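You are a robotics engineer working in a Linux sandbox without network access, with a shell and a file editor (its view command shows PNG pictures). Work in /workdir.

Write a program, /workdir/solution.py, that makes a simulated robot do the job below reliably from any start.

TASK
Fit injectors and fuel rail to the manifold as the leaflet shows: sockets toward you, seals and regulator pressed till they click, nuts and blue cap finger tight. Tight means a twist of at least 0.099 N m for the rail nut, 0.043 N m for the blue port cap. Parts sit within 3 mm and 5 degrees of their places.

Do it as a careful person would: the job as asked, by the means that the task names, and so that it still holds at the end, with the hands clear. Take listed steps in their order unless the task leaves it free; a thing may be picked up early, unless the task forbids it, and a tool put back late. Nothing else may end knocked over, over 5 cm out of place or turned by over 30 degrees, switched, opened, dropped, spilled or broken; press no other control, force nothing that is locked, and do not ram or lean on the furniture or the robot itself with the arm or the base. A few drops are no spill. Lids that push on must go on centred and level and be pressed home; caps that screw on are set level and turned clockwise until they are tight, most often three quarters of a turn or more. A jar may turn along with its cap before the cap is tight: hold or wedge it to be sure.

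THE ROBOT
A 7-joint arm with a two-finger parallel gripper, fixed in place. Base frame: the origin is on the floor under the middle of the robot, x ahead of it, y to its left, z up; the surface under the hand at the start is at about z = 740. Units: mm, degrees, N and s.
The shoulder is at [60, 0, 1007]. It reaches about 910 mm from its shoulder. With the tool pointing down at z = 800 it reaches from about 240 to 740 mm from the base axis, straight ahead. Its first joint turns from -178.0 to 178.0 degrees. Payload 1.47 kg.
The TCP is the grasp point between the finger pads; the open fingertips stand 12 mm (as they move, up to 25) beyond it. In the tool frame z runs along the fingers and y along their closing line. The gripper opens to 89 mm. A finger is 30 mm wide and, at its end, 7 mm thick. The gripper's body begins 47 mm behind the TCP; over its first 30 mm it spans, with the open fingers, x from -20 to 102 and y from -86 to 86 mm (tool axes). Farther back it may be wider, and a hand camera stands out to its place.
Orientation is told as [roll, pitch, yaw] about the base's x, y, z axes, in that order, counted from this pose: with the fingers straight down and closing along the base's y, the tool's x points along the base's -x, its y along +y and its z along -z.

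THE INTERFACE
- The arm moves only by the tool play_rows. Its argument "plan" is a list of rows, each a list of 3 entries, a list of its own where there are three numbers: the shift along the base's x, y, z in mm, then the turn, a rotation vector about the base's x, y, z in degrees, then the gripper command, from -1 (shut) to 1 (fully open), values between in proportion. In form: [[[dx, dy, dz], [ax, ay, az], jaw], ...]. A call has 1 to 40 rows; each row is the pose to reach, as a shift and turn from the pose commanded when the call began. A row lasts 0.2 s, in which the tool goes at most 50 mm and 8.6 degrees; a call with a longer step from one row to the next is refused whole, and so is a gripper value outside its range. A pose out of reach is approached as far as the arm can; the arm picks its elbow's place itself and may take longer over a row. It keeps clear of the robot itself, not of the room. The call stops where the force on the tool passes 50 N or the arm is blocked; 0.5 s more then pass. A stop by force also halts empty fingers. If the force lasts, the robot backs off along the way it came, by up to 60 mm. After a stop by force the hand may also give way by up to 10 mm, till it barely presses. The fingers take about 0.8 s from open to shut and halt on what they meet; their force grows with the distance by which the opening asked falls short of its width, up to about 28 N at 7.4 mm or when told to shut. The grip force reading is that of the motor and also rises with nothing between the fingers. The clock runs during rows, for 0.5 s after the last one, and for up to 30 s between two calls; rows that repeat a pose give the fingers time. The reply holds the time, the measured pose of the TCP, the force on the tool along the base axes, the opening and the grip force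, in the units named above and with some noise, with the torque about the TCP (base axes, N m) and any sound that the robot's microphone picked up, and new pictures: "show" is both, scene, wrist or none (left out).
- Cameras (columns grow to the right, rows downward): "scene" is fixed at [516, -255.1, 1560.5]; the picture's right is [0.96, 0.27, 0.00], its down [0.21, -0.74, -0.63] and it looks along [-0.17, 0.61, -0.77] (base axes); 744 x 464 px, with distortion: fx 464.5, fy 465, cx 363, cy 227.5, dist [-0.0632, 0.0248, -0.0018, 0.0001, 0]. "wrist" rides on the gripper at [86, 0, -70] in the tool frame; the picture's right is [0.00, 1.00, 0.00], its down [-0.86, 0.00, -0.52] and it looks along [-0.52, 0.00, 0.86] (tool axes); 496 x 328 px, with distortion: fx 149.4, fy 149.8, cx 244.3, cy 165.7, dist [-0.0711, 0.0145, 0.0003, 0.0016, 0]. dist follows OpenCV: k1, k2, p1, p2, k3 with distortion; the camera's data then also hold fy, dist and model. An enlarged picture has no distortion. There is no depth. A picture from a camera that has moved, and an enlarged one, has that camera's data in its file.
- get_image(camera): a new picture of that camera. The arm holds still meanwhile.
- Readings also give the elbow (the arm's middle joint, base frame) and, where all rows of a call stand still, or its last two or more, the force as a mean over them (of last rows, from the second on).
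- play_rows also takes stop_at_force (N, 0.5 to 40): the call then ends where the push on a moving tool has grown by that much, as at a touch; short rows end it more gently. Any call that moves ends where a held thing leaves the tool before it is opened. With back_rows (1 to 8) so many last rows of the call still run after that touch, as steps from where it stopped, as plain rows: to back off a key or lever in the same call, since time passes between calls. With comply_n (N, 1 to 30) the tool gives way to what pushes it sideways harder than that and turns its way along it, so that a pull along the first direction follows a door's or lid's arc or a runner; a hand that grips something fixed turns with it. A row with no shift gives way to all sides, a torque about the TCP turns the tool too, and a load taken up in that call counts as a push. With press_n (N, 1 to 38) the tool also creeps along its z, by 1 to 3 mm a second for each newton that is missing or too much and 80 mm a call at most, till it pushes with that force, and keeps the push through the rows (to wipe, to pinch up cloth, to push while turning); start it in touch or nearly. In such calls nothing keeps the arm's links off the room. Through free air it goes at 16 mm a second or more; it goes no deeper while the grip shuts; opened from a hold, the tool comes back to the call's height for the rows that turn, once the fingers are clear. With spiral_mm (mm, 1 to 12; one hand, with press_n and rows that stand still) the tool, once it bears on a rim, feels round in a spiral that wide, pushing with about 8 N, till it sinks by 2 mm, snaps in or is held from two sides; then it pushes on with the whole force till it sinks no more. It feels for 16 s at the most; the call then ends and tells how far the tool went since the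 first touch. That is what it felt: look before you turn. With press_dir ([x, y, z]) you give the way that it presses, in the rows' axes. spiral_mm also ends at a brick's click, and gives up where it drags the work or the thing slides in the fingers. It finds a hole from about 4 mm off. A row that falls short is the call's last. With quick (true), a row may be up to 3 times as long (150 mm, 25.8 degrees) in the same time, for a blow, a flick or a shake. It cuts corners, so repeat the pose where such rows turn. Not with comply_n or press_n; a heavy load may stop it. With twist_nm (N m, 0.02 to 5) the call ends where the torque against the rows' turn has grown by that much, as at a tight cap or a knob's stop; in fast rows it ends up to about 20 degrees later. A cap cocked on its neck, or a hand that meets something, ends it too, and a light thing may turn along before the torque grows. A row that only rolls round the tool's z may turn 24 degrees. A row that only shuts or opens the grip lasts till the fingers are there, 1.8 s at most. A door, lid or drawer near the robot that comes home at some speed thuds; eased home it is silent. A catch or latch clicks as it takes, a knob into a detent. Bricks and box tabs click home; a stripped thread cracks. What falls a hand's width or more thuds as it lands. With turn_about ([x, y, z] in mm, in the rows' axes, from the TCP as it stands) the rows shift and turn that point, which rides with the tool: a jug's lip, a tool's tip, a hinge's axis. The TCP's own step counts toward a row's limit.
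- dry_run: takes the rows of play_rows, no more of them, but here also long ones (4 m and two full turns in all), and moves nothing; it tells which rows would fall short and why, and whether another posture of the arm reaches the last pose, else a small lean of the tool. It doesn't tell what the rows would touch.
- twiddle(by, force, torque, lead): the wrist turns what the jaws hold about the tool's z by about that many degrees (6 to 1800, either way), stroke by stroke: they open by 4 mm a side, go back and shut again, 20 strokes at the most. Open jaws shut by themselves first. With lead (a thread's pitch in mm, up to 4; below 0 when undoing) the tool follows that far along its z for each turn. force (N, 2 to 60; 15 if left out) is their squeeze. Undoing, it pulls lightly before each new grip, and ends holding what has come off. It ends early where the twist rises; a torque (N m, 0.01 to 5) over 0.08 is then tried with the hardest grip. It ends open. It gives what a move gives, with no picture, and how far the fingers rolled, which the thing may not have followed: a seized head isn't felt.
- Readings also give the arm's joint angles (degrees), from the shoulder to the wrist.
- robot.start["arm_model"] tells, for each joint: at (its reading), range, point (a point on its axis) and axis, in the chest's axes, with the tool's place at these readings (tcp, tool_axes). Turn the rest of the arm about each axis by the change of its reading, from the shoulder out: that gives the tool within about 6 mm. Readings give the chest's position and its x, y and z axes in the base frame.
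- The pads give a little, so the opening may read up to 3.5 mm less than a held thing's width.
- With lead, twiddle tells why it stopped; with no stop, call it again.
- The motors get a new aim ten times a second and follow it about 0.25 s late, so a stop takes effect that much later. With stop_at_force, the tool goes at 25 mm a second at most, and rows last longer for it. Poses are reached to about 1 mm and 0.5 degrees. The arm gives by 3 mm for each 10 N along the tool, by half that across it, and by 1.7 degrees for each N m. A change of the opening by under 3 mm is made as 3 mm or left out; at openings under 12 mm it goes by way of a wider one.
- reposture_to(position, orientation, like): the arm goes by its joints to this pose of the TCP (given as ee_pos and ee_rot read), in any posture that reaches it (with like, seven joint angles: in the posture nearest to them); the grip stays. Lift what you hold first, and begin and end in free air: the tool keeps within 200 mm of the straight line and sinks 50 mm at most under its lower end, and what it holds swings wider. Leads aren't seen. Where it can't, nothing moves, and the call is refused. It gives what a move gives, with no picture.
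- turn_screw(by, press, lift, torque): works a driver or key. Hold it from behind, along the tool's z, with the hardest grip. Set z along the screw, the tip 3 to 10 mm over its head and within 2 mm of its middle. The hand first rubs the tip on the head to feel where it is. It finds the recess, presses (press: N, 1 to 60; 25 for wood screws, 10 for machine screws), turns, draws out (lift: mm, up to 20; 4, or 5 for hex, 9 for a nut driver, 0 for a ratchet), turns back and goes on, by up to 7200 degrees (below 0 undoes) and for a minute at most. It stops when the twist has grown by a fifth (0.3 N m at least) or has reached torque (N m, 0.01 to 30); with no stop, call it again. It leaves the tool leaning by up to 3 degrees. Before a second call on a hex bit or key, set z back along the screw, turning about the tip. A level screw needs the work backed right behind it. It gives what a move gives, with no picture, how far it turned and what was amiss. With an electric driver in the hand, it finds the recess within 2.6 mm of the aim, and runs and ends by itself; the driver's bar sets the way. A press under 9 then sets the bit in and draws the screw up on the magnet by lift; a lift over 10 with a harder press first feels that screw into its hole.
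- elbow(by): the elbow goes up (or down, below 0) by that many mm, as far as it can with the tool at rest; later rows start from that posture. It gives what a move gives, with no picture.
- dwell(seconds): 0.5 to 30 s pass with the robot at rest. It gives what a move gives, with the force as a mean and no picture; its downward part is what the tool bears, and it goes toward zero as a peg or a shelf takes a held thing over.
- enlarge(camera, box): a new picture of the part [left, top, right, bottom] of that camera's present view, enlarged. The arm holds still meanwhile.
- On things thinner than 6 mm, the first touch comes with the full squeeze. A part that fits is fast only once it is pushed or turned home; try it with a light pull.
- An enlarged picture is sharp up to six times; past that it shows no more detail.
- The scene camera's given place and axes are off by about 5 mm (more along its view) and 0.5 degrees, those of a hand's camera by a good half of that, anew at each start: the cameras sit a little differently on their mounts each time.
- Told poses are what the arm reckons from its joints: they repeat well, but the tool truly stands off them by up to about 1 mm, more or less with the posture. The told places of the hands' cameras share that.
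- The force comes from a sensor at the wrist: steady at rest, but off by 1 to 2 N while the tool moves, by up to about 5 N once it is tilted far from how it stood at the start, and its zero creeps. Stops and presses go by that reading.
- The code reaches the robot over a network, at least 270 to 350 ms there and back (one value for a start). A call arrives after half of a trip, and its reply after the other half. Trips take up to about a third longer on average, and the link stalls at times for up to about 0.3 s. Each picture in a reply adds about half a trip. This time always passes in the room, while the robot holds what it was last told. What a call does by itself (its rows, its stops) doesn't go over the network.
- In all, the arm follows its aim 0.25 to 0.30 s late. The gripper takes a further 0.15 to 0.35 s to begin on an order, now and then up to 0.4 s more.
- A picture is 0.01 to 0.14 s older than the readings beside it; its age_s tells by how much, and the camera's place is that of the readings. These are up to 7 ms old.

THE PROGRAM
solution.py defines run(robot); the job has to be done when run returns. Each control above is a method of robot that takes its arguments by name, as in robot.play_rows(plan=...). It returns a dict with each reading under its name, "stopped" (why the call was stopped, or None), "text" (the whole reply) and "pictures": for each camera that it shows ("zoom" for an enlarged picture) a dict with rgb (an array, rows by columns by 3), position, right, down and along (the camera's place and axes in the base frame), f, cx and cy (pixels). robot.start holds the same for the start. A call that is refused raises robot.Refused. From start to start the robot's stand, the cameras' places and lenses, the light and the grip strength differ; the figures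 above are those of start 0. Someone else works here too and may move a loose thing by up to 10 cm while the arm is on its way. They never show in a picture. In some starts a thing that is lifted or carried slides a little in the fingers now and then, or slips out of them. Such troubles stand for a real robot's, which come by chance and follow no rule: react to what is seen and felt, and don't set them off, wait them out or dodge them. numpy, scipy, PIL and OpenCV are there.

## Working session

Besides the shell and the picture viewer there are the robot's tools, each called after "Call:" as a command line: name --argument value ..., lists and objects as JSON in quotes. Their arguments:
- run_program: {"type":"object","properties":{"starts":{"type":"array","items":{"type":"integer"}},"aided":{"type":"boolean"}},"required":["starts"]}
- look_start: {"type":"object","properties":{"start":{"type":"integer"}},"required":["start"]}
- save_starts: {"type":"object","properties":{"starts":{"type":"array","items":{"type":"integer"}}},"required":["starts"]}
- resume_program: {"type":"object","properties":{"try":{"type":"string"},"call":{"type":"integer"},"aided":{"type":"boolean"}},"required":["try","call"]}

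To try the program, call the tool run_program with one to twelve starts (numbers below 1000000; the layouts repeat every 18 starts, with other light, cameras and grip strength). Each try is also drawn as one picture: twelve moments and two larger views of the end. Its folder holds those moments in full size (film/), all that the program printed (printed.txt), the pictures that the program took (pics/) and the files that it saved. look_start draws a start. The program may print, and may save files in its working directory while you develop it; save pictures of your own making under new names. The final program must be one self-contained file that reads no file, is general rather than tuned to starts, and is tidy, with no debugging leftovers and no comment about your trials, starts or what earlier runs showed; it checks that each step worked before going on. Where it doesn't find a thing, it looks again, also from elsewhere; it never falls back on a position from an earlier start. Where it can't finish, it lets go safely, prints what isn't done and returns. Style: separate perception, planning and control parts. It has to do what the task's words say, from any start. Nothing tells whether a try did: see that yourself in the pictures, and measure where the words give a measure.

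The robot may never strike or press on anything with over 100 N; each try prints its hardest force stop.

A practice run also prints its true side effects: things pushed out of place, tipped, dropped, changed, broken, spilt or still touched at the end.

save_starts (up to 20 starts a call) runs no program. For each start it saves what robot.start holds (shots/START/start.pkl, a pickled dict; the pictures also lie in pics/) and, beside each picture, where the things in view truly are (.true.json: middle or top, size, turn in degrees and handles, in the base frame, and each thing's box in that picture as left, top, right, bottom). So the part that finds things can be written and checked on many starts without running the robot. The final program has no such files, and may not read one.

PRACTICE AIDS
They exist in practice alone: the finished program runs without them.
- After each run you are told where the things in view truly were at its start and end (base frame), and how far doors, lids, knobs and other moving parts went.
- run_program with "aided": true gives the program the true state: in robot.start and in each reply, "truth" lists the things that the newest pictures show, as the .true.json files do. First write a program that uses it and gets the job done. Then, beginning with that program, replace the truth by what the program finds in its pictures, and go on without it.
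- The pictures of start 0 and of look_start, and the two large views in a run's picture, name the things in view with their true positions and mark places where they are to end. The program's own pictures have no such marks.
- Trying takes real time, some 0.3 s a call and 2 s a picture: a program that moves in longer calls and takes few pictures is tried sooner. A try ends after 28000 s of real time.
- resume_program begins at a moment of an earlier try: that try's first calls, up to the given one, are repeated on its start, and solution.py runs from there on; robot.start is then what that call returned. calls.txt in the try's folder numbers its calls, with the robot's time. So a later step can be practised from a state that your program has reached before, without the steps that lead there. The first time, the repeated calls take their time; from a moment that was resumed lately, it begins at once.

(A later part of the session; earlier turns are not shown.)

```bash
cd /workdir && cat src/40_plan.py
```

```text
# ======================================================================================
# Planning
# ======================================================================================

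SNUG_GAP = 0.5


class Mishap(Exception):
    """A step cannot be planned, or went otherwise than planned."""


def required(plan, what):
    if plan is None:
        raise Mishap(f"the hand has no room to {what}")
    return plan


def tool_axes(heading, pitch=0.0, roll=0.0):
    """The tool pointing down with its camera's side at this heading; a pitch swings the fingers that way."""
    return turn((0, 0, heading - 180)) @ TOOL_DOWN @ turn((roll, pitch, 0))


def azimuth(place):
    return bearing(place - SHOULDER)


def wrist_angle(tool):
    return wrapped(azimuth(tool.place) - tool.heading)


def stretch(tool):
    """How far the wrist has to be from the shoulder."""
    along = tool.axes[:, 2]
    out = tool.place - WRIST_BEHIND * along - SHOULDER
    return float(np.hypot(out @ along, np.linalg.norm(np.cross(out, along)) - WRIST_ASIDE))


def in_reach(tool):
    return LEAST_STRETCH < stretch(tool) < MOST_STRETCH and abs(wrist_angle(tool)) < MOST_WRIST_ANGLE


def leaned_into_reach(tool):
    """The pose with the fingers swung away from the robot as far as the arm needs it."""
    axis = turn((0, 0, azimuth(tool.place))) @ (0, -1, 0)
    for angle in range(0, 46, 3):
        leaned = Pose(tool.place, turn(angle * axis) @ tool.axes)
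        if stretch(leaned) < MOST_STRETCH:
            return leaned
    raise Mishap("a place is out of reach")


def sweep(start, end, step, turn_step=8.0):
    """Poses along the straight way, after the start; the wrist turns the way that keeps it off its stops."""
    spin = wrist_angle(start) - wrist_angle(end) + wrapped(azimuth(end.place) - azimuth(start.place))
    shift, tilt = end.place - start.place, turn_between(turn(spin * UP) @ start.axes, end.axes)
    count = int(np.ceil(max(np.linalg.norm(shift) / step, np.linalg.norm(tilt + spin * UP) / turn_step, 1)))
    return [Pose(start.place + share * shift, turn(share * tilt) @ turn(share * spin * UP) @ start.axes)
            for share in np.arange(1, count + 1) / count]


def upper_hull(heights):
    """The indices at which a string drawn taut over the heights rests on them."""
    hull = []
    for index, height in enumerate(heights):
        while len(hull) > 1 and ((heights[hull[-1]] - heights[hull[-2]]) * (index - hull[-2])
                                 <= (height - heights[hull[-2]]) * (hull[-1] - hull[-2]) + 1e-6):
            hull.pop()
        hull.append(index)
    return hull


@dataclass(eq=False)
class Thing:
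    """One of the parts, in the base frame or, while it is held, in the tool's."""
    part: Part
    pose: Pose
    slot: Slot | None = None    # the one that it sits on, well or badly

    @property
    def blocks(self):
        return [block.carried(self.pose) for block in self.part.bulk]

    @property
    def skin(self):
        return self.pose @ self.part.skin

    @property
    def middle(self):
        return self.pose @ (self.part.top / 2 * UP)

    @property
    def upright(self):
        return self.pose.lean < 20

    @property
    def face(self):
        """A level pose at the middle of what it shows from above."""
        repose = min(self.part.reposes, key=lambda repose: abs(repose.pose.lean - self.pose.lean))
        return Pose.of(*(self.pose @ repose.pose.inverse().place + repose.height * UP), rz=self.pose.heading)

    def held_by(self, tool):
        """The thing in the tool's frame, once the fingers have brought it to their middle."""
        held = Thing(self.part, tool.inverse() @ self.pose)
        return Thing(self.part, held.pose.shifted((0, -held.middle[1], 0)))

    def sits_at(self, place):
        off = place.inverse() @ self.pose
        return np.linalg.norm(off.place) < 2.2 and max(off.lean, abs(off.heading) * self.part.keyed) < 4


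@dataclass
class Grip:
    tool: Pose
    width: float                # of the thing between the fingers
    opening: float              # of the fingers on their way to it
    cost: float                 # how awkward it is

    @property
    def points(self):
        """What the hand takes up, both open and shut."""
        return np.concatenate([hand_points(self.opening), finger_points(round(self.width))])


@cache
def body_points():
    return np.concatenate([block.skin(7.0) for block in HAND] + [block.skin(22.0) for block in WRIST])


@cache
def finger_points(opening):
    return np.concatenate([block.skin(7.0) for block in finger_blocks(opening)])


def hand_points(opening, load=None):
    return np.concatenate([body_points(), finger_points(round(opening))] + ([load.skin] if load else []))


def fitting_grips(thing, level):
    """The grips from above with which an upright thing can be fitted."""
    part = thing.part
    for pitch, angle in itertools.product([0] if level else range(0, 31, 4), part.grip_turns or range(0, 360, 15)):
        axes = tool_axes(thing.pose.heading + angle, pitch)
        tips = thing.pose @ (max(part.grip_height, 3 + FINGER_HALF_WIDTH * np.sin(np.radians(pitch))) * UP)
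        tool = Pose(tips - fingertip_reach(part.width) * axes[:, 2], axes)
        yield Grip(tool, part.width, part.width + FINGER_ROOM, pitch / 10)


def rescue_grips(thing):
    """The grips on a thing however it rests, with the fingers closing level: across it, or end to end if it lies."""
    part, lean = thing.part, thing.pose.lean
    if thing.upright:
        yield from fitting_grips(thing, level=False)
    if 20 < lean < 160:
        along = bearing(thing.pose.axes[:, 2])
        holds = [(along + angle, *waist) for angle in (0, 180) for waist in part.waists]
        holds += [(along + angle, part.top / 2, part.top) for angle in (90, -90) if 80 < lean < 100]
    else:
        holds = [(thing.pose.heading + angle, *part.waists[0]) for angle in range(0, 360, 30)]
    pitches = range(-MOST_PITCH, MOST_PITCH + 1, 10)
    for (heading, height, width), pitch, aside, depth in itertools.product(holds, pitches, (0, -10, 10), (6, 3)):
        axes = tool_axes(heading, pitch)
        tool = Pose(thing.pose @ (height * UP) + axes @ (aside, 0, depth - fingertip_reach(width)), axes)
        if gaps_between(HAND + finger_blocks(width), thing.held_by(tool).skin).min() > -1.5:
            cost = abs(pitch) / 100 + abs(aside) / 15 + (6 - depth) / 10
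            yield from [Grip(tool, width, width + FINGER_ROOM, cost), Grip(tool, width, width + 5, cost + 1.5)]


def plan_release(load, width):
    """The pitch at which to let the load go on the board, and how awkward that is.

    It is to end on its foot; failing that, on its side, where it can be gripped anew.
    """
    part, pitches = load.part, np.arange(-MOST_PITCH, MOST_PITCH + 1.0)
    ups = Rotation.from_rotvec(np.outer(pitches, (0, 1, 0)), degrees=True).inv().apply(TOOL_DOWN @ UP)
    leans = np.degrees(np.arccos(np.clip(ups @ load.pose.axes[:, 2], -1, 1)))
    if part.flips:
        leans = np.minimum(leans, 180 - leans)
    foot, tips, body = ((points @ ups.T).min(0) for points in (load.skin, finger_points(round(width)), body_points()))
    fall = np.maximum(foot - tips, 0)
    costs = np.select([leans < part.sway + 5, abs(leans - 90) < 5], [leans / (part.sway + 5), 6.0], np.inf)
    costs = np.where((body > foot - fall + 4) & (fall < 7), costs + fall / 3 + abs(pitches) / 100, np.inf)
    return pitches[costs.argmin()], costs.min()


class Bench:
    """What is known to stand on the bench, and how to get the hand about between it."""

    MARGIN = 14.0
    FREE_HEIGHT = 80.0      # above the board, clear of any loose part wherever it may have been put

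    def __init__(self, manifold):
        self.manifold = manifold
        self.loose, self.fitted = [], {}
        self.refuted, self.failed_tools = [], []

    @property
    def perched(self):
        """The loose things that sit on a slot without being fitted there."""
        return [thing for thing in self.loose if thing.slot]

    @property
    def wanted(self):
        """How many of each part are still to be looked for."""
        return Counter(slot.part for slot in SLOTS if slot not in self.fitted) - Counter(t.part for t in self.perched)

    def take_stock(self, candidates):
        """Takes the best of the candidates (thing, sighting) for the loose parts. Gives the kinds that are in doubt."""
        def credit(candidate):
            thing, sighting = candidate
            doubts = sum(other.part is thing.part and np.linalg.norm(other.middle - thing.middle) < 12
                         for other in self.refuted)
            return sighting.evidence * 0.2 ** doubts

        def explained(thing, sighting):
            """Whether what was seen may belong to a thing that is known already."""
            known = self.blocks(fixtures=())
            sight = thing.middle + np.outer(np.arange(0, 150, 2), unit(sighting.view.camera.place - thing.middle))
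            return screen_of(known, -3.0)(sight[:1]).any() or screen_of(known)(sight).any()

        self.loose, wanted, doubtful = self.perched, self.wanted, self.wanted
        for candidate in sorted(candidates, key=credit, reverse=True):
            thing = candidate[0]
            if wanted[thing.part] and not explained(*candidate):
                self.loose.append(thing)
                wanted[thing.part] -= 1
                doubtful[thing.part] -= credit(candidate) > SURE_EVIDENCE
        return list(+doubtful)

    def refute(self, thing):
        self.loose.remove(thing)
        self.refuted.append(thing)

    def choose(self, part):
        """The loose part to take next: one that is in the way on the manifold, else the nearest upright one."""
        def order(thing):
            in_the_way = FOOTPRINT.carried(self.manifold).covers(thing.middle, 20)
            return not in_the_way, not thing.upright, np.linalg.norm(thing.pose.place[:2])

        things = [thing for thing in self.loose if thing.part is part]
        if not things:
            raise Mishap(f"no {part.name} is found")
        return min(things, key=order)

    def blocks(self, fixtures=FIXTURES, things=None, without=None):
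        things = [*self.loose, *self.fitted.values()] if things is None else things
        return ([block.carried(self.manifold) for block in fixtures]
                + [block for thing in things if thing is not without for block in thing.blocks])

    def screen(self, **selection):
        return screen_of(self.blocks(**selection), margin=1.5)

    def lifted(self, tool, points, blocks=None):
        """The pose, raised as far as its points need to be in free air."""
        points = tool @ points
        rise = max(self.manifold.place[2] + self.FREE_HEIGHT - points[:, 2].min(), 0)
        for block in blocks or self.blocks():
            below = block.heights[1] + self.MARGIN - points[:, 2]
            low = below > rise
            if low.any():
                rise = np.max(below[low][block.covers(points[low], self.MARGIN)], initial=rise)
        return tool.raised(rise)

    def route(self, start, goal, points):
        """Straight up into free air, across no higher than need be, and straight down to the goal."""
        blocks = self.blocks()
        way = [self.lifted(pose, points, blocks) for pose in [start, *sweep(start, goal, 20.0, 10.0)]]
        return [way[index] for index in upper_hull([pose.place[2] for pose in way])] + [goal]

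    def stations(self, place, axes, points, height):
        """Two poses to look from: with the camera over the place, and with the fingertips over it."""
        over = Pose(place + height * UP - fingertip_reach(0) * axes[:, 2], axes)
        aside = over.shifted(-CAMERA_PLACE[0] * unit(axes[:, 0] * (1, 1, 0)))
        return [self.lifted(leaned_into_reach(self.lifted(tool, points)), points) for tool in (aside, over)]

    def least_crowded(self, options, without=None, least_gap=SNUG_GAP):
        """Of the options (key, tool, points, cost), the key that is best with its room counted in, if any fits."""
        blocks, best, least = self.blocks(without=without), None, np.inf
        for key, tool, points, cost in sorted(options, key=lambda option: option[3]):
            cost += 0.5 * (wrist_angle(tool) / 120) ** 2 + 3 * sum(tool.near(other) for other in self.failed_tools)
            if cost < least and in_reach(tool):
                gaps = gaps_between(blocks, tool @ points)
                cost += np.exp(-gaps / 6).sum() + 8 * (gaps.min() < SNUG_GAP)
                if gaps.min() > least_gap and cost < least and in_reach(self.lifted(tool, points, blocks)):
                    best, least = key, cost
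        return best

    def plan_grip(self, thing, level):
        """A grip with which to fit the thing, if it offers one; `level` rules out any pitch."""
        grips = fitting_grips(thing, level) if thing.upright and not thing.slot else []
        return self.least_crowded([(grip, grip.tool, grip.points, grip.cost) for grip in grips], thing)

    def plan_rescue(self, thing):
        """A grip with which to set the thing right, and the pose to which to bring it."""
        options = []
        for grip in rescue_grips(thing):
            pitch, release_cost = plan_release(thing.held_by(grip.tool), grip.width)
            options.append(((grip, pitch), grip.tool, grip.points, grip.cost + release_cost))
        grip, pitch = required(self.least_crowded(options, thing, least_gap=-1.5), f"grip the {thing.part.name}")
        return grip, self.plan_parking(thing.held_by(grip.tool), grip.width + FINGER_ROOM, pitch, thing)

    def plan_parking(self, load, opening, pitch, without):
        """A pose for the load on a spare spot. Upright, it faces as it has to; lying, its top is to the outside."""
        points, options = hand_points(opening, load), []
        for spot, angle in itertools.product(SPARE_SPOTS, range(0, 360, 30)):
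            tool = Pose(spot, tool_axes(angle, pitch))
            tool = tool.shifted(-tool.axes @ load.middle * (1, 1, 0)).raised(1 - (tool @ points)[:, 2].min())
            rest = tool @ load.pose
            cost = abs(rest.heading) / 60 * load.part.keyed if rest.lean < 45 else 1 - rest.axes[:, 2] @ unit(spot)
            if BOARD.covers(tool @ load.skin, -5).all():
                options.append((self.manifold @ rest, self.manifold @ tool, points, cost))
        return required(self.least_crowded(options, without), f"set the {load.part.name} aside")

    def plan_setting(self, target, load, opening):
        """The target, turned as suits the hand if the part may face any way."""
        if load.part.keyed:
            return target
        turned = [target @ Pose.of(rz=angle) for angle in range(0, 360, 15)]
        options = [(pose, pose @ load.pose.inverse(), hand_points(opening), 0.0) for pose in turned]
        return required(self.least_crowded(options), f"set the {load.part.name} in")

    def plan_press(self, thing, snap):
        """The tool pointing down with its fingertips on the thing, turned as it has the most room."""
        place = thing.pose @ (snap.height * UP) + fingertip_reach(snap.opening) * UP
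        tools = [Pose(place, tool_axes(self.manifold.heading + angle)) for angle in range(0, 360, 15)]
        options = [(tool, tool, hand_points(snap.opening), 0.0) for tool in tools]
        return required(self.least_crowded(options, thing), f"press the {thing.part.name}")
```

```bash
cd /workdir && cat src/50_arm.py
```

```text
# ======================================================================================
# Control
# ======================================================================================

class Arm:
    """Moves the tool to poses in the base frame, keeping track of the pose it was last told."""

    GIVE_ALONG, GIVE_ACROSS = 0.6, 0.35     # mm of command for each newton
    JOLT = 14.0                             # a rise of the force in one step of a push that ends the step

    def __init__(self, robot):
        self.robot, self.reading = robot, robot.start
        self.offset = np.zeros(3)
        self.aim = self.told
        self.asked_opening = FULL_OPENING
        self.clicked = False    # whether a push fit was heard to go home, and not to come out again

    @property
    def told(self):
        axes = Rotation.from_euler("xyz", self.reading["ee_rot"], degrees=True).as_matrix()
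        return Pose(self.reading["ee_pos"], axes @ TOOL_DOWN)

    @property
    def pose(self):
        """The tool's pose as the hand camera's data have it."""
        return self.told.shifted(self.offset)

    @property
    def goal(self):
        return self.aim.shifted(self.offset)

    @property
    def opening(self):
        return self.reading["grip_width"]

    @property
    def force(self):
        return np.array(self.reading.get("mean force", self.reading["ft_force"]))

    @property
    def squeezing(self):
        """Whether the fingers are halted by something between them."""
        return self.opening > 5.0 and self.reading["grip_force"] > 1.0

    def ask(self, control, **arguments):
        try:
            return control(**arguments)
        except self.robot.Refused as refusal:
            raise Mishap(f"the robot refuses a call: {refusal}") from refusal

    def _call(self, control, **arguments):
        self.reading = self.ask(control, **arguments)
        heard = " ".join(re.findall(r"^heard:.*", self.reading["text"], re.MULTILINE))
        for sound in re.findall(r"snap|pop", heard):
            self.clicked = sound == "snap"

    def _path(self, goals, step):
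        ends = [self.aim] + [goal.shifted(-self.offset) for goal in goals]
        return [pose for start, end in zip(ends, ends[1:]) for pose in sweep(start, end, step)]

    def _play(self, poses, **options):
        """Plays the poses as rows, in as many calls as it takes. False where a call was stopped."""
        jaw = 2 * self.asked_opening / FULL_OPENING - 1
        while poses:
            rows = [[(pose.place - self.aim.place).tolist(), turn_between(self.aim.axes, pose.axes).tolist(), jaw]
                    for pose in poses[:40]]
            rows = list(itertools.takewhile(lambda row: np.linalg.norm(row[1]) < 155, rows))
            self._call(self.robot.play_rows, plan=rows, **options)
            if self.reading["stopped"]:
                self.aim = self.told
                return False
            self.aim, poses = poses[len(rows) - 1], poses[len(rows):]
        return True

    def move(self, *goals, step=36.0):
        """Goes through free air to each goal in turn, and comes to rest at the last."""
        for _ in range(2):
            poses = self._path([goal for goal in goals for _ in range(2)], step)
            if not self._play(poses):
                raise Mishap(f"a move was stopped: {self.reading['stopped']}")
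            lag, twist = self.told.place - self.aim.place, turn_between(self.aim.axes, self.told.axes)
            if np.linalg.norm(lag) < 2.0 and np.linalg.norm(twist) < 0.8:
                self.aim = Pose(self.aim.place + 0.25 * lag, turn(0.25 * twist) @ self.aim.axes)
                return
            self.aim, goals = self.told, goals[-1:]
        if np.linalg.norm(lag) > 4.0:
            raise Mishap("the arm does not get to its goal")

    def swing_to(self, goal):
        """Goes to the goal by the joints, into a posture with the elbow up."""
        angles = Rotation.from_matrix(goal.axes @ TOOL_DOWN).as_euler("xyz", degrees=True)
        joints = [azimuth(goal.place), 0, 0, 100, 0, 80, wrist_angle(goal)]
        try:
            self._call(self.robot.reposture_to, position=goal.place.tolist(), orientation=angles.tolist(), like=joints)
        except Mishap:
            height = max(self.goal.place[2], goal.place[2])
            self.move(self.goal.at_height(height), goal.at_height(height))
        self.aim = self.told
        self.move(goal)

    def mend_posture(self):
        """Brings the elbow up again if it has swung far aside."""
        if abs(self.reading["joint angles"][2]) > 45:
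            self._call(self.robot.elbow, by=150)
            self.aim = self.told

    def touch(self, goal, force=5.0, step=1.5):
        """Goes straight toward the goal till something is felt. True if it was."""
        poses = self._path([goal], step)
        return not self._play(poses + poses[-1:], stop_at_force=force)

    def push(self, most):
        """Pushes down harder and harder, giving way sideways, then eases off. True if what it bore on gave way."""
        start, zero, clicked = self.told.place[2], self.force, self.clicked
        for _ in range(24):
            force = self.force - zero
            gave_way = (self.clicked and not clicked) or start - self.told.place[2] > 2.5 + force[2] / 20
            if gave_way or force[2] > most:
                break
            shift = self.GIVE_ACROSS * force
            shift[2] = -np.clip(self.GIVE_ALONG * (most + 1 - force[2]), 1.0, 3.5)
            self._play([self.aim.shifted(shift)] * 3, stop_at_force=self.JOLT)
        self._play(sweep(self.aim, Pose(self.told.place, self.aim.axes), 8.0))
        return gave_way

    def feel_down(self, bottom, force):
        """Goes down, but not past the bottom, till the force takes it no farther. True if it came to bear."""
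        for _ in range(5):
            bottom = self.goal.at_height(bottom.place[2])
            if not self.touch(bottom, step=2.0):
                return False
            if not self.push(force):
                break
        return True

    def twiddle(self, angle, thread):
        """Turns what is between the jaws along its thread. Gives the angle turned and whether it went tight."""
        torque = thread.torque if angle > 0 else 3 * thread.torque
        self._call(self.robot.twiddle, by=angle, force=15, torque=torque, lead=np.sign(angle) * thread.pitch)
        text, wrist = self.reading["text"], self.reading["joint angles"][6]
        self.aim, self.asked_opening = self.told, self.opening if angle > 0 else 0.0
        unwinding = np.linspace(0, wrist - np.clip(wrist, -MOST_WRIST_ANGLE, MOST_WRIST_ANGLE), 5)
        self._play([Pose(self.aim.place, turn(back * UP) @ self.aim.axes) for back in unwinding if back])
        rolled = re.search(r"fingers rolled: (-?[\d.]+)", text)
        return float(rolled.group(1)) if rolled else 0.0, "rose to the torque" in text

    def set_opening(self, opening):
        if abs(opening - self.asked_opening) > 0.5:
            self.asked_opening = float(np.clip(opening, 0, FULL_OPENING))
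            if not self._play([self.aim]):
                self._play([self.aim] * 4)


class Eyes:
    """Takes the pictures."""

    MOST_ZOOM = 6.0

    def __init__(self, arm):
        self.arm, self.robot = arm, arm.robot
        self.lens = arm.robot.start["pictures"]["wrist"]
        self.camera_in_tool = Pose(CAMERA_PLACE, arm.told.axes.T @ View(self.lens).told.axes)
        self.mount, self.grey = Pose(), 1.0

    def whole(self, camera):
        picture = self.arm.ask(self.robot.get_image, camera=camera)["pictures"][camera]
        return View(picture, self.mount if camera == "wrist" else None)

    def close_up(self, points, margin=0.0):
        """The hand camera's view, enlarged as far as it still shows the points with a margin round them."""
        wide = View(self.lens)
        wide.camera = self.arm.pose @ self.camera_in_tool @ self.mount
        around = np.atleast_2d(points)[:, None] + margin * np.concatenate([np.eye(3), -np.eye(3)])
        size = np.array(wide.rgb.shape[1::-1], float)
        pixels = np.clip(wide.project(around.reshape(-1, 3)), 0, size)
        half = size / 2 * np.clip((np.ptp(pixels, axis=0) / size).max(), 1 / self.MOST_ZOOM, 0.95)
        middle = np.clip((pixels.min(0) + pixels.max(0)) / 2, half, size - half)
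        box = np.concatenate([middle - half, middle + half]).tolist()
        picture = self.arm.ask(self.robot.enlarge, camera="wrist", box=box)["pictures"]["zoom"]
        view = View(picture, self.mount, self.grey)
        self.arm.offset = view.told.place - self.arm.told @ CAMERA_PLACE
        return view
```

```bash
cd /workdir && cat src/60_fitter.py; cat dev/hook.py dev/drop.py dev/x7.py dev/ed.py
```

```text
class Fitter:
    """Works through the leaflet's steps, checking each."""

    TRIES = 8
    SEATING_FORCE, PRESSING_FORCE = 9.0, 45.0
    LOOKOUT = (0, -70, 280)
    LOOKING_HEADINGS = (90, 45, 135)
    # Where the camera is calibrated from: heading, distance, pitch and roll of the tool, and its shift.
    CALIBRATION_VIEWS = [
        (90, 200, 0, 0, (0, -90, 0)), (90, 200, 0, 0, (-100, -50, 0)), (90, 200, 0, 0, (100, -50, 0)),
        (90, 220, 0, 0, (0, 0, 0)), (180, 220, 0, 0, (0, 0, 0)), (180, 80, 0, 0, (0, 0, 0)),
        (90, 80, 0, 0, (0, 0, 0)), (0, 80, 0, 0, (0, 0, 0)), (0, 145, 0, 20, (0, 0, 0)),
        (0, 145, 0, -20, (0, 0, 0)), (0, 145, 22, 0, (0, 0, 0)), (0, 220, 0, 0, (0, 0, 0)),
    ]
    # Rounds of the search for loose parts: the tool's place and heading, and the middles of the patches looked at.
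    SEARCH_ROUNDS = [
        [((230, -60, 260), 90, [(230, 0)]), ((0, -60, 260), 90, [(0, 0)]), ((-230, -60, 260), 90, [(-230, 0)])],
        [((-330, -90, 260), 90, [(-500, -30), (-340, -270)]), ((0, -90, 260), 90, [(0, -270)]),
         ((330, -90, 260), 90, [(500, -30), (340, -270)])],
        [((200, 0, 260), 0, [(260, 140), (200, -80)]), ((-200, -20, 260), 180, [(-260, 140), (-200, -80)])],
    ]

    def __init__(self, robot):
        self.arm = Arm(robot)
        self.eyes = Eyes(self.arm)
        self.bench = None
        self.undone, self.targets = list(SLOTS), {}
        self.load = self.grip = self.parking = None     # what is held, how, and where it can be put down

    # ---------------------------------------------------------------- getting about

    @property
    def points(self):
        return hand_points(self.arm.opening, self.load)

    def facing_kit(self, place, heading=90.0):
        return Pose(self.bench.manifold @ place, tool_axes(self.bench.manifold.heading + heading))

    def travel(self, goal):
        self.arm.mend_posture()
        self.arm.move(*self.bench.route(self.arm.goal, goal, self.points))

    def withdraw(self):
        self.arm.move(self.bench.lifted(self.arm.goal, self.points), step=15.0)

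    # ---------------------------------------------------------------- finding things

    def overviews(self):
        """Views to find the kit in: the scene camera's, then both cameras' with the arm at one bearing after another."""
        yield self.eyes.whole("scene")
        for angle in (0, 50, -50, 100, -100):
            if self.bench:
                self.withdraw()
            self.arm.swing_to(Pose(turn(angle * UP) @ (360, 0, TABLE_HEIGHT + 460), tool_axes(angle, 25)))
            yield from [self.eyes.whole("scene"), self.eyes.whole("wrist")]

    def find_manifold(self, overview):
        rough = find_kit(overview)
        if rough is None:
            raise Mishap("the kit is not found")
        self.bench = Bench(rough)
        self.arm.swing_to(self.facing_kit(self.LOOKOUT))
        self.arm.set_opening(20)
        view = self.eyes.close_up(rough @ [(x, 0, SEAT_TOP) for x in SEAT_XS], 60)
        sighting = find_seat_row(view, rough)
        if sighting.support < 0.5:
            raise Mishap("the seats are not found")
        self.bench.manifold = sighting.pose
        self.eyes.grey = grey_of(view, sighting.pose)

    def calibrate(self, seat_x):
        """Finds how the hand camera truly sits, by looking at one seat from all round."""
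        seat, views = self.bench.manifold @ Pose.of(seat_x, 0, SEAT_TOP), []
        for heading, distance, pitch, roll, shift in self.CALIBRATION_VIEWS:
            axes = tool_axes(seat.heading + heading, pitch, roll)
            tool = Pose(seat @ shift - distance * axes[:, 2], axes)
            if in_reach(tool):
                self.arm.move(tool)
                views.append(self.eyes.close_up(seat.place, 32))
        mount, place, count = calibrate_mount(views, seat)
        if count < 8:
            raise Mishap("the seat is not seen clearly enough to calibrate the camera")
        self.eyes.mount, rough = mount, self.bench.manifold.shifted(place - seat.place)
        self.travel(self.facing_kit(self.LOOKOUT))
        view = self.eyes.close_up(rough @ [(x, 0, SEAT_TOP) for x in SEAT_XS], 25)
        self.bench.manifold = locate(view, SEAT_ROW, [rough], (5, 5, 0), (3, 3, 0, 0, 0, 2)).pose

    def patch_views(self, stations):
        """Views from each station, with the middle of the patch that each shows."""
        views = []
        for place, heading, patches in stations:
            self.travel(leaned_into_reach(self.facing_kit(place, heading)))
            for middle in (self.bench.manifold @ Pose.of(*patch) for patch in patches):
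                corners = middle @ [(x, y, 0) for x in (-180, 180) for y in (-155, 155)]
                views.append((self.eyes.close_up(corners), middle))
        return views

    def survey(self):
        """Looks the board over for standing parts; while any is missing, also for fallen ones, and farther afield."""
        bench, candidates, doubtful = self.bench, [], list(self.bench.wanted)
        blocked = bench.screen(things=[*bench.fitted.values(), *bench.perched])
        for views in map(self.patch_views, self.SEARCH_ROUNDS):
            for fallen in (False, True):
                candidates += [(Thing(part, sighting.pose), sighting) for part in doubtful for view, middle in views
                               for sighting in find_loose(view, middle, part, fallen, bench.manifold, blocked)]
                doubtful = bench.take_stock(candidates)
                if not doubtful:
                    return

    def look_twice(self, points, axes, height=30.0):
        """Close views of the points from two sides."""
        views, top = [], np.append(points[:, :2].mean(0), points[:, 2].max())
        for station in self.bench.stations(top, axes, self.points, height):
            self.travel(station)
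            views.append(self.eyes.close_up(points, 10))
        return views

    def measure_slot(self, slot):
        """Where the part is to end, from the landmarks round its place."""
        manifold, blocked, places = self.bench.manifold, self.bench.screen(), []
        for mark in slot.marks:
            guess = manifold @ Pose(mark)
            for heading in self.LOOKING_HEADINGS:
                around = guess @ circle(15, 12 * (slot.part is INJECTOR), 8)[0]
                views = self.look_twice(around, tool_axes(manifold.heading + heading))
                rough = locate(views[0], slot.landmark, [guess], (6, 6, 0), blocked=blocked)
                sighting = refine(views, slot.landmark, rough.pose, (3, 3, 2, 0, 0, 0), blocked)
                if sighting.support > LEAST_SUPPORT:
                    places.append(manifold.inverse() @ sighting.pose.place)
                    break
            else:
                raise Mishap(f"the place for {slot.name} is not seen")
        shift = np.mean(places, 0) - np.mean(slot.marks, 0)
        return manifold @ Pose.of(*(slot.home + shift), rz=bearing(places[-1] - places[0]))

    def examine(self, thing, axes):
        """The thing as a close look near its last known pose shows it; None if it is not seen there."""
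        part, blocked = thing.part, self.bench.screen(without=thing)
        views = self.look_twice(thing.skin, axes, 90.0 if part is RAIL else 30.0)
        if thing.slot:
            sighting = measure(views, part, find_on_slot(views[0], thing.slot, thing.pose, blocked), blocked, True)
        else:
            sighting = recognise(views, part, thing.face, self.bench.manifold, blocked)
        return replace(thing, pose=sighting.pose) if sighting else None

    def track_down(self, thing, grip=None):
        """Brings a loose thing's pose up to date, looking first from the side of the grip that is meant for it."""
        sides = [tool_axes(self.bench.manifold.heading + heading) for heading in self.LOOKING_HEADINGS]
        for axes in ([grip.tool.axes, sides[1]] if grip and thing.part is not RAIL else sides):
            if seen := self.examine(thing, axes):
                thing.pose = seen.pose
                return
        self.bench.refute(thing)
        raise Mishap(f"the {thing.part.name} is not where it was seen")

    def inspect(self, slot):
        """Makes sure that the part rests in its place."""
        thing = self.bench.fitted[slot]
        thing.pose = self.targets[slot].raised(slot.rest)
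        for heading in self.LOOKING_HEADINGS:
            seen = self.examine(thing, tool_axes(self.bench.manifold.heading + heading))
            if seen and seen.sits_at(thing.pose):
                return
        self.bench.loose.append(self.bench.fitted.pop(slot))
        raise Mishap(f"{slot.name} does not sit in its place")

    def still_holds(self):
        """Whether the load is still between the fingers; notes how it has slid."""
        load, skin = self.load, self.load.skin
        if not (self.arm.squeezing or load.part.soft):
            return False
        view = self.eyes.close_up(self.arm.pose @ skin[(skin[:, 0] > -25) & (skin[:, 0] < 105)], 6)
        sighting = locate_load(view, self.arm.pose, load.part, load.pose, self.arm.opening)
        if sighting.support > LEAST_SUPPORT:
            load.pose = sighting.pose
        return sighting.support > LEAST_SUPPORT or self.arm.squeezing

    # ---------------------------------------------------------------- handling parts

    def grasp(self, thing, grip, parking):
        """Takes the thing up; `parking` is where it can be put down again."""
        part, bench = thing.part, self.bench
        self.arm.set_opening(grip.opening)
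        bench.failed_tools.append(grip.tool)
        self.travel(bench.lifted(grip.tool, self.points))
        if self.arm.touch(grip.tool, step=5.0) and self.arm.pose.place[2] > grip.tool.place[2] + 2:
            raise Mishap(f"the fingers met something over the {part.name}")
        self.arm.set_opening(grip.width - 4 if part.soft else 0)
        if not (self.arm.squeezing and -7.0 < self.arm.opening - grip.width < 2.5):
            self.arm.set_opening(grip.opening)
            bench.refute(thing)
            raise Mishap(f"the fingers missed the {part.name}")
        bench.failed_tools.pop()
        bench.loose.remove(thing)
        self.load, self.grip, self.parking = thing.held_by(self.arm.pose), grip, parking
        self.lift()

    def lift(self):
        if self.arm.touch(self.arm.goal.raised(20), force=15.0, step=5.0):
            raise Mishap(f"the {self.let_go().part.name} does not come up with the hand")

    def lower(self, rest, entry):
        """Brings the load to rest at this pose; it starts to go on `entry` above it. Gives how high it stays."""
        self.travel((rest @ self.load.pose.inverse()).raised(entry + 16))
        if not self.still_holds():
            raise Mishap(f"the {self.load.part.name} has slipped out of the fingers")
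        tool = rest @ self.load.pose.inverse()
        self.arm.move(tool.raised(entry + 4), step=6.0)
        if not self.arm.feel_down(tool.raised(-25), self.SEATING_FORCE):
            raise Mishap(f"the {self.load.part.name} finds nothing to rest on")
        return (self.arm.pose @ self.load.pose).place[2] - rest.place[2]

    def let_go(self, slot=None):
        """Opens the fingers, and gives the thing as it was left."""
        thing = Thing(self.load.part, self.arm.pose @ self.load.pose, slot)
        self.arm.set_opening(self.grip.width + FINGER_ROOM)
        self.load = None
        return thing

    def put_down(self):
        self.lower(self.parking, 16.0)
        self.bench.loose.append(self.let_go())
        self.withdraw()

    def rescue(self, thing):
        """Takes a thing that has tumbled or is hemmed in to a spare spot, and stands it up there if it can."""
        self.grasp(thing, *self.bench.plan_rescue(thing))
        self.put_down()

    def pick_up(self, slot):
        """Takes a part up, once it stands on its foot and has been looked at from the side of its grip."""
        level = isinstance(slot.fastening, Thread)
        for _ in range(10):
            thing = self.bench.choose(slot.part)
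            self.arm.set_opening(slot.part.width + FINGER_ROOM)
            meant = self.bench.plan_grip(thing, level)
            self.track_down(thing, meant)
            grip = self.bench.plan_grip(thing, level)
            if not grip:
                self.rescue(thing)
            elif meant:
                return self.grasp(thing, grip, thing.pose)
        raise Mishap(f"the {slot.part.name} does not stay on its foot")

    def set_in(self, slot):
        rest = self.bench.plan_setting(self.targets[slot].raised(slot.rest), self.load, self.grip.opening)
        self.arm.clicked = False
        if not any(-8 < self.lower(rest, slot.entry - slot.rest) < 2.4 for _ in range(2)):
            raise Mishap(f"{slot.name} does not go in")

    def press_home(self, slot):
        self.arm.set_opening(slot.fastening.opening)
        tool = self.bench.plan_press(self.bench.fitted[slot], slot.fastening)
        self.travel(tool.raised(6))
        if self.arm.touch(tool.raised(-8)) and not self.arm.clicked:
            self.arm.push(self.PRESSING_FORCE)
        self.arm.move(tool.raised(8), step=5.0)
        if not self.arm.clicked:
            self.bench.loose.append(self.bench.fitted.pop(slot))
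            raise Mishap(f"{slot.name} does not click")

    def screw_home(self, slot):
        """Turns the load till it is tight. If that comes too soon or not at all, takes it off again."""
        thread, start, turned, tight = slot.fastening, self.arm.goal, 0.0, False
        whole_way = 360 * slot.rest / thread.pitch
        for _ in range(int(whole_way / 720) + 3):
            self.arm.move(start.raised(-slot.rest * min(turned / whole_way, 1)), step=5.0)
            angle, tight = self.arm.twiddle(720, thread)
            turned += angle
            if tight:
                break
        if not tight or turned < whole_way - 400:
            for _ in range(2):
                if abs(self.arm.twiddle(-1800, thread)[0]) < 1750:
                    break
            self.lift()
            raise Mishap(f"{slot.name} does not go on its thread as it should")

    # ---------------------------------------------------------------- the job

    def set_up(self):
        for overview, seat_x in zip(self.overviews(), itertools.cycle(reversed(SEAT_XS))):
            with suppress(Mishap):
                self.find_manifold(overview)
                self.calibrate(seat_x)
                return self.survey()
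        raise Mishap("the manifold is not found")

    def fit(self, slot):
        if slot not in self.bench.fitted:
            for thing in self.bench.perched:
                self.track_down(thing)
                self.rescue(thing)
            self.targets[slot] = self.measure_slot(slot)
            self.pick_up(slot)
            self.set_in(slot)
            if isinstance(slot.fastening, Thread):
                self.screw_home(slot)
            self.bench.fitted[slot] = self.let_go(slot)
            self.withdraw()
        if not isinstance(slot.fastening, Thread):
            self.inspect(slot)
        if isinstance(slot.fastening, Snap) and not self.arm.clicked:
            self.press_home(slot)

    def note_loss(self):
        """The load may have dropped on its own slot, or else have struck the injectors while they stand free."""
        slot, last_seen = self.undone[0], self.arm.pose @ self.load.pose
        rest = self.bench.manifold @ Pose(slot.home).raised(slot.rest)
        if np.linalg.norm((last_seen.place - rest.place)[:2]) < 30:
            self.bench.loose.append(Thing(slot.part, rest, slot))
        elif any(other.part is RAIL for other in self.undone):
            self.undone = [other for other in SLOTS
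                           if other in self.undone or (other.part is INJECTOR and other in self.bench.fitted)]
        self.load = None

    def empty_hand(self):
        if self.load and not self.still_holds():
            self.note_loss()
        self.withdraw()
        if self.load:
            self.put_down()

    def work(self):
        self.set_up()
        mishaps, upset = Counter(), False
        while self.undone:
            try:
                if upset:
                    self.empty_hand()
                    self.survey()
                    upset = False
                self.fit(self.undone[0])
                self.undone.pop(0)
            except Mishap:
                upset = True
                mishaps[self.undone[0]] += 1
                if mishaps[self.undone[0]] == self.TRIES:
                    raise

    def stand_clear(self):
        """Puts down whatever is held, if need be right where the hand is, and takes the hand away."""
        with suppress(Mishap):
            self.empty_hand()
        with suppress(Mishap):
            if self.load:
                self.arm.touch(self.arm.goal.at_height(TABLE_HEIGHT), step=5.0)
                self.let_go()
            self.travel(self.facing_kit(self.LOOKOUT))


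def run(robot):
    fitter = Fitter(robot)
    try:
        fitter.work()
    except Mishap as mishap:
        print(f"Stopped, because {mishap}.")
    finally:
        if fitter.bench:
            fitter.stand_clear()
        print("Not done: " + ", ".join(slot.name for slot in fitter.undone) if fitter.undone else "All is fitted.")


# ---------------------------------------------------------------- DEV HOOK
import pickle as _pk, time as _time, traceback as _tb, functools as _ft
np.set_printoptions(suppress=True,precision=2,linewidth=200)
_LOG=[]; _CTX=dict(call=0,t=0,stack=[])
def _pack(pic):
    pic['id']=sum(1 for l in _LOG if l['k']=='pic')
    d={k:v for k,v in pic.items() if k!='rgb'}; d['png']=cv2.imencode('.png',pic['rgb'])[1].tobytes()
    _LOG.append(dict(k='pic',pic=d,call=_CTX['call'],stack=list(_CTX['stack']),reading=_CTX.get('reading')))
_TR=open('trace.txt','w')
def _say(*a): print(f"[{_CTX['call']} {_CTX['t']:.0f}s]"+' '*len(_CTX['stack']),*a,file=_TR,flush=True)
class _Spy:
    def __init__(s,robot):
        s._r=robot; s.Refused=robot.Refused; s.start=robot.start
        _LOG.append(dict(k='call',name='start',kw={},reply={k:v for k,v in robot.start.items() if k!='pictures'},call=0,stack=[]))
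        for p in robot.start.get('pictures',{}).values(): _pack(p)
    def __getattr__(s,name):
        def call(**kw):
            r=getattr(s._r,name)(**kw); _CTX['call']+=1; _CTX['t']=r.get('time',_CTX['t'])
            rep={k:v for k,v in r.items() if k!='pictures'}; B=getattr(_CTX.get('job'),'bench',None)
            if B: rep['K']=(B.manifold.place,B.manifold.axes)
            if 'ee_pos' in r: _CTX['reading']={k:v for k,v in rep.items() if k not in('text','truth')}
            _LOG.append(dict(k='call',name=name,kw=kw,reply=rep,call=_CTX['call'],stack=list(_CTX['stack'])))
            for p in (r.get('pictures') or {}).values(): _pack(p)
            heard=[l for l in r['text'].split('\n') if l.startswith('heard')]
            if heard or (r.get('stopped') and 'as much as was asked' not in r['stopped']): _say('!!',name,heard,(r.get('stopped') or '')[:150])
            return r
        return call
_vinit=View.__init__
def _v(self,picture,*a):
    _vinit(self,picture,*a); self.id=picture.get('id')
View.__init__=_v
def _name(shape):
    for k,v in globals().items():
        if v is shape: return k
        if getattr(v,'shape',None) is shape: return k+'.shape'
    return '?'
_refine=refine
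def refine(views,shape,pose,*a,**kw):
    s=_refine(views,shape,pose,*a,**kw)
    _LOG.append(dict(k='fit',id=[v.id for v in views],cam=[(v.camera.place,v.camera.axes) for v in views],shape=_name(shape),pose=(s.pose.place,s.pose.axes),support=s.support,call=_CTX['call'],stack=list(_CTX['stack'])))
    return s
def _short(x):
    J=_CTX.get('job'); K=getattr(getattr(J,'bench',None),'manifold',None)
    if isinstance(x,Pose):
        p=K.inverse()@x if K is not None and np.linalg.norm(x.place)>400 else x
        return f"P{p.place}h{p.heading:.1f}l{p.lean:.1f}"
    if isinstance(x,Sighting): return f"S({_short(x.pose)},{x.support:.2f},#{x.view.id})"
    if isinstance(x,Grip): return f'G(p{np.degrees(np.arcsin(x.tool.axes[2,0])):.0f},w{x.width:.0f}/{x.opening:.0f})'
    if isinstance(x,Thing): return x.part.name[:3]+_short(x.pose)
    if hasattr(x,'name'): return str(x.name)+(_short(x.pose) if hasattr(x,'pose') and isinstance(x.pose,Pose) else '')
    if isinstance(x,(list,tuple)): return '('+','.join(_short(y) for y in x[:16])+')'
    if isinstance(x,(float,np.floating)): return f'{x:.2f}'
    if isinstance(x,(int,str,bool,type(None),np.bool_)): return str(x)
    if isinstance(x,np.ndarray) and x.size<7: return str(x)
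    return type(x).__name__
def _more(J,n):
    if n=='survey': return ' '.join(t.part.name[:3]+str((J.bench.manifold.inverse()@t.middle).round().astype(int)).replace('  ',' ')+(f'l{t.pose.lean:.0f}' if t.pose.lean>1 else '') for t in J.bench.loose)
    if n in('still_holds','grasp') and J.load: return f"{_short(J.load)} w{J.arm.opening} f{J.arm.reading['grip_force']} J{np.round(J.arm.reading['joint angles']).astype(int)}"
    if n in('measure_slot',): return ''
    return ''
def _trace(cls,quiet=()):
    for n,f in list(vars(cls).items()):
        if callable(f) and not isinstance(f,staticmethod) and not n.startswith('__') and n not in quiet:
            def wrap(n=n,f=f):
                def g(self,*a,**kw):
                    if cls.__name__=='Fitter': _CTX['job']=self
                    _CTX['stack'].append(n)
                    try: r=f(self,*a,**kw)
                    except Exception as e:
                        _CTX['stack'].pop(); _say(n,_short(a),'RAISED',type(e).__name__,str(e)[:100]); raise
                    _CTX['stack'].pop(); _say(n,_short(a),'->',_short(r),_more(self,n)); return r
                return g
            setattr(cls,n,wrap())
_trace(Fitter,quiet=('overviews','lift','facing_kit','travel','look_twice','withdraw','let_go','retry','place','fit','work'))
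_run=run
def run(robot):
    t0=_time.time()
    try: _run(_Spy(robot))
    finally:
        _say('real',round(_time.time()-t0),'s'); _pk.dump(_LOG,open('log.pkl','wb'))

# ---------------------------------------------------------------- DEV: letting go on purpose
import random as _rnd
_rng=_rnd.Random()
def _seed(robot): _rng.seed(repr(robot.start['pictures']['scene']['rgb'][::40,::40].sum()))
def _drop_on(self,goals,distance):
    arm=self.arm; poses=arm._path([g for g in goals for _ in range(2)],36.0)[:36]
    run=np.cumsum(np.linalg.norm(np.diff([arm.aim.place]+[p.place for p in poses],axis=0),axis=1))
    k=min(int(np.searchsorted(run,distance)),len(poses)-1); poses=poses[:k+3]
    poses=[p for p in poses if np.linalg.norm(turn_between(arm.aim.axes,p.axes))<155]
    jaw=lambda w:2*w/FULL_OPENING-1
    rows=[[(p.place-arm.aim.place).tolist(),turn_between(arm.aim.axes,p.axes).tolist(),jaw(arm.asked_opening if i<k else self.load.part.width+8)] for i,p in enumerate(poses)]
    rows+=[rows[-1][:2]+[jaw(self.load.part.width+8)]]*3
    arm._call(arm.robot.play_rows,plan=rows); arm.aim=arm.told
    arm._play([arm.aim]*5)
    _say('DROPPED',self.load.part.name,_short(poses[min(k,len(poses)-1)]))
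    raise Mishap('a move was stopped: dev drop')
_travel=Fitter.travel
Fitter.drop_chance=lambda self:0
def _travel_drop(self,goal):
    if self.load and not getattr(self.load,'carried',0):
        self.load.carried=1
        if _rng.random()<self.drop_chance(): _drop_on(self,self.bench.route(self.arm.goal,goal,self.points),_rng.uniform(20,125))
    _travel(self,goal)
Fitter.travel=_travel_drop

# DEV: full job with deliberate drops
_DROPS=Counter()
def _chance(self):
    if 'set_in' not in _CTX['stack']: return 0
    slot=self.undone[0]
    if _DROPS[slot]: return 0
    _DROPS[slot]+=1
    return {SEAL:.3,INJECTOR:.3,SPACER:.5,RAIL:0,NUT:.5,REGULATOR:.7,CAP:.7}[slot.part]
Fitter.drop_chance=_chance
_run7=run
def run(robot):
    _seed(robot); _run7(robot)
def sub(f,a,b,n=1):
    f='/workdir/src/'+f; s=open(f).read(); assert s.count(a)>=1,(f,a); assert s.count(a)==n,(f,a,s.count(a)); open(f,'w').write(s.replace(a,b))
def between(f,a,b,new):
    f='/workdir/src/'+f; s=open(f).read(); assert s.count(a)==1,(f,a,s.count(a)); i=s.index(a); j=s.index(b,i) if b else len(s); open(f,'w').write(s[:i]+new+s[j:])
```

```bash
cd /workdir && cat dev/L.py dev/calls.py; ls runs | tail -30; grep -n "put_down" runs/024_start30/trace.txt
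```

```text
import glob,sys,pickle,time
exec(''.join(open(f).read() for f in sorted(glob.glob('/workdir/src/*.py')))+open('/workdir/dev/fitdev.py').read())
class Run:
    def __init__(s,name):
        s.name=name; s.log=pickle.load(open(f'/workdir/runs/{name}/log.pkl','rb'))
        s.pics=[l for l in s.log if l['k']=='pic']; s.calls=[l for l in s.log if l['k']=='call']; s.fits=[l for l in s.log if l['k']=='fit']
        t=[x for x in s.calls[0]['reply'].get('truth',[]) if 'red' in x['name']]
        if t: s.K=Pose.of(*t[0]['centre'][:2],754,0,0,t[0]['yaw'])@Pose.of(0,77.4,0)
    def pic(s,i):
        p=dict(s.pics[i]['pic']); p['rgb']=cv2.imdecode(np.frombuffer(p['png'],np.uint8),1); return p
    def view(s,i,*a): return View(s.pic(i),*a)
    def fitview(s,f,k=0):
        v=s.view(f['id'][k]); v.camera=Pose(*f['cam'][k]); return v
    def tool(s,i):
        r=s.pics[i]['reading']; return Pose(r['ee_pos'],Rotation.from_euler('xyz',r['ee_rot'],degrees=True).as_matrix()@TOOL_DOWN)
exec(open('/workdir/dev/L.py').read())
R=Run(sys.argv[1]); a,b=int(sys.argv[2]),int(sys.argv[3])
for c in R.calls[a:b+1]:
    r=c['reply']
    if 'ee_pos' not in r: print(c['call'],c['name'],[i for i,p in enumerate(R.pics) if p['call']==c['call']]); continue
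    K=Pose(*r['K']); kw=dict(c['kw']); pl=kw.pop('plan',None)
    print(c['call'],c['stack'][-1:],f"t{r['time']}",K.inverse()@r['ee_pos'],'F',np.array(r.get('mean force',r['ft_force']))@K.axes,'w',r['grip_width'],r['grip_force'],(len(pl),np.array(pl[-1][0])@K.axes) if pl else '',kw or '',(r['stopped'] or '')[:int(sys.argv[4]) if len(sys.argv)>4 else 45],[l for l in r['text'].split('\n') if l.startswith('heard')] or '')
020_start27
021_start0
021_start1
021_start2
021_start3
021_start4
021_start6
022_start10
022_start13
022_start15
022_start5
022_start7
022_start8
022_start9
023_start0
023_start1
023_start2
023_start3
023_start6
023_start7
023_start8
023_start9
024_start28
024_start29
024_start30
024_start31
024_start32
024_start33
024_start34
024_start35
96:[304 895s]   put_down () -> None 
149:[455 1230s]  put_down () -> None 
165:[497 1376s]   put_down () -> None 
187:[559 1538s]  put_down () -> None 
223:[678 1901s]  put_down () -> None 
231:[702 1966s]   put_down () -> None 
253:[757 2120s]  put_down () -> None 
```

```bash
cd /workdir && python dev/calls.py 024_start30 440 456 20; echo; python dev/calls.py 024_start30 484 498 20
```

```text
440 enlarge [147]
441 ['lower'] t1209.5 [-209.09  -52.81  103.76] F [-0.41 -0.12  0.3 ] w 13.6 28.2 (3, array([  0.09,   2.28, -11.72]))   
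442 ['lower'] t1212.0 [-209.1   -53.03   94.16] F [-0.3   0.28  1.4 ] w 13.6 27.9 (24, array([  0.  ,   0.  , -44.95])) {'stop_at_force': 5.0} stopped in row 8: th 
443 ['lower'] t1213.5 [-209.8   -52.64   92.36] F [-0.07 -0.2   4.97] w 13.6 28.1 (3, array([ 0. ,  0. , -3.5])) {'stop_at_force': 14.0}  
444 ['lower'] t1215.0 [-210.15  -52.45   90.96] F [-0.21 -0.52  7.61] w 13.6 27.8 (3, array([ 0.08, -0.17, -3.5 ])) {'stop_at_force': 14.0}  
445 ['lower'] t1216.0 [-210.82  -52.43   91.76] F [-0.32 -0.17  4.5 ] w 13.6 27.9 (1, array([-1.13,  0.75,  3.8 ]))   
446 ['lower'] t1217.5 [-210.46  -52.4    91.86] F [-0.27 -0.08  3.  ] w 13.6 27.6 (17, array([  0.,   0., -32.])) {'stop_at_force': 5.0} stopped in row 3: th 
447 ['lower'] t1219.0 [-211.6   -51.77   90.76] F [-0.56 -0.46  5.65] w 13.6 27.1 (3, array([ 0. ,  0. , -3.5])) {'stop_at_force': 14.0}  
448 ['lower'] t1220.5 [-210.18  -53.12   84.16] F [-0.63 -0.23  1.77] w 13.6 28.1 (3, array([-0.1 , -0.13, -3.5 ])) {'stop_at_force': 14.0}  
449 ['lower'] t1221.6 [-210.31  -53.16   84.16] F [-0.26  0.14  0.2 ] w 13.6 27.5 (1, array([ 0.39, -0.59, -0.7 ]))   
450 ['lower'] t1223.4 [-210.43  -52.75   80.36] F [-0.4  0.1  1.1] w 13.6 28.1 (14, array([  0. ,   0. , -25.2])) {'stop_at_force': 5.0} stopped in row 5: th 
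451 ['lower'] t1224.9 [-210.77  -52.34   80.26] F [ 0.81 -1.2   5.44] w 13.6 27.8 (3, array([ 0. ,  0. , -3.5])) {'stop_at_force': 14.0}  
452 ['lower'] t1226.3 [-210.4   -51.86   80.06] F [ 1.72 -1.   10.58] w 13.6 28.1 (3, array([ 0.42, -0.46, -3.4 ])) {'stop_at_force': 14.0}  
453 ['lower'] t1227.3 [-209.95  -53.13   79.86] F [-0.5  -0.29  1.3 ] w 13.6 28.4 (1, array([-0.39,  1.35,  6.6 ]))   
454 ['put_down'] t1228.8 [-210.12  -52.81   79.76] F [-0.49 -0.17  0.91] w 25.6 0.0 (1, array([0., 0., 0.]))   
455 ['put_down'] t1230.3 [-210.24  -52.4   105.66] F [-0.32 -0.17  1.  ] w 25.6 0.0 (3, array([ 0.  ,  0.  , 26.04]))   
456 ['measure_slot'] t1236.6 [ 43.44 -84.87 125.26] F [-0.48  0.    0.83] w 25.6 0.0 (27, array([253.2 , -32.42,  19.16]))   

484 ['grasp'] t1345.5 [-212.64  -24.16  123.26] F [-0.2  -0.12  0.57] w 32.8 0.0 (1, array([0., 0., 0.]))   
485 ['grasp'] t1347.7 [-209.87  -34.7   108.36] F [-0.03 -0.19  0.29] w 32.8 0.3 (7, array([  3.27, -10.41, -15.41]))   
486 ['grasp'] t1351.6 [-209.68  -34.34   37.76] F [ 0.22 -0.01  1.9 ] w 32.8 0.1 (15, array([  0.07,   0.01, -69.49])) {'stop_at_force': 5.0}  
487 ['grasp'] t1353.2 [-209.69  -34.57   37.86] F [ 0.07 -0.08  0.59] w 20.4 28.1 (1, array([0., 0., 0.]))   
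488 ['grasp'] t1355.1 [-209.56  -34.75   58.36] F [-0.14 -0.26 -0.7 ] w 20.4 27.9 (5, array([ 0.,  0., 20.])) {'stop_at_force': 15.0}  
489 ['lower'] t1362.4 [271.16 -78.79  70.36] F [0.41 0.12 0.1 ] w 20.4 27.7 (32, array([480.47, -44.63,  11.86]))   
490 enlarge [161]
491 ['lower'] t1365.2 [271.85 -77.11  57.06] F [ 0.31 -0.06 -0.2 ] w 20.4 28.3 (4, array([  0.81,   2.24, -12.97]))   
492 ['lower'] t1368.8 [271.7  -77.38  36.36] F [ 0.61 -0.34  0.8 ] w 20.4 27.6 (24, array([  0.  ,   0.  , -44.94])) {'stop_at_force': 5.0} stopped in row 13: t 
493 ['lower'] t1370.2 [271.84 -77.34  36.26] F [ 0.11 -2.38  8.93] w 20.4 27.8 (3, array([ 0. ,  0. , -3.5])) {'stop_at_force': 14.0}  
494 ['lower'] t1371.7 [271.89 -77.25  36.26] F [ 0.19 -1.82 13.02] w 20.4 27.8 (3, array([-0.18, -0.72, -1.12])) {'stop_at_force': 14.0}  
495 ['lower'] t1372.7 [271.75 -77.29  36.36] F [ 0.31 -0.06  0.9 ] w 20.4 27.9 (1, array([0.36, 0.84, 4.52]))   
496 ['put_down'] t1374.2 [271.75 -77.29  36.36] F [ 0.46 -0.09  0.63] w 32.0 0.2 (1, array([0., 0., 0.]))   
497 ['put_down'] t1376.4 [271.71 -77.15 108.26] F [ 0.49 -0.15  0.5 ] w 32.0 0.1 (6, array([ 0.  ,  0.  , 72.35]))   
498 ['pick_up'] t1377.4 [271.8  -77.2  108.26] F [0.51 0.03 0.4 ] w 32.0 0.1 (1, array([0., 0., 0.]))   
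```

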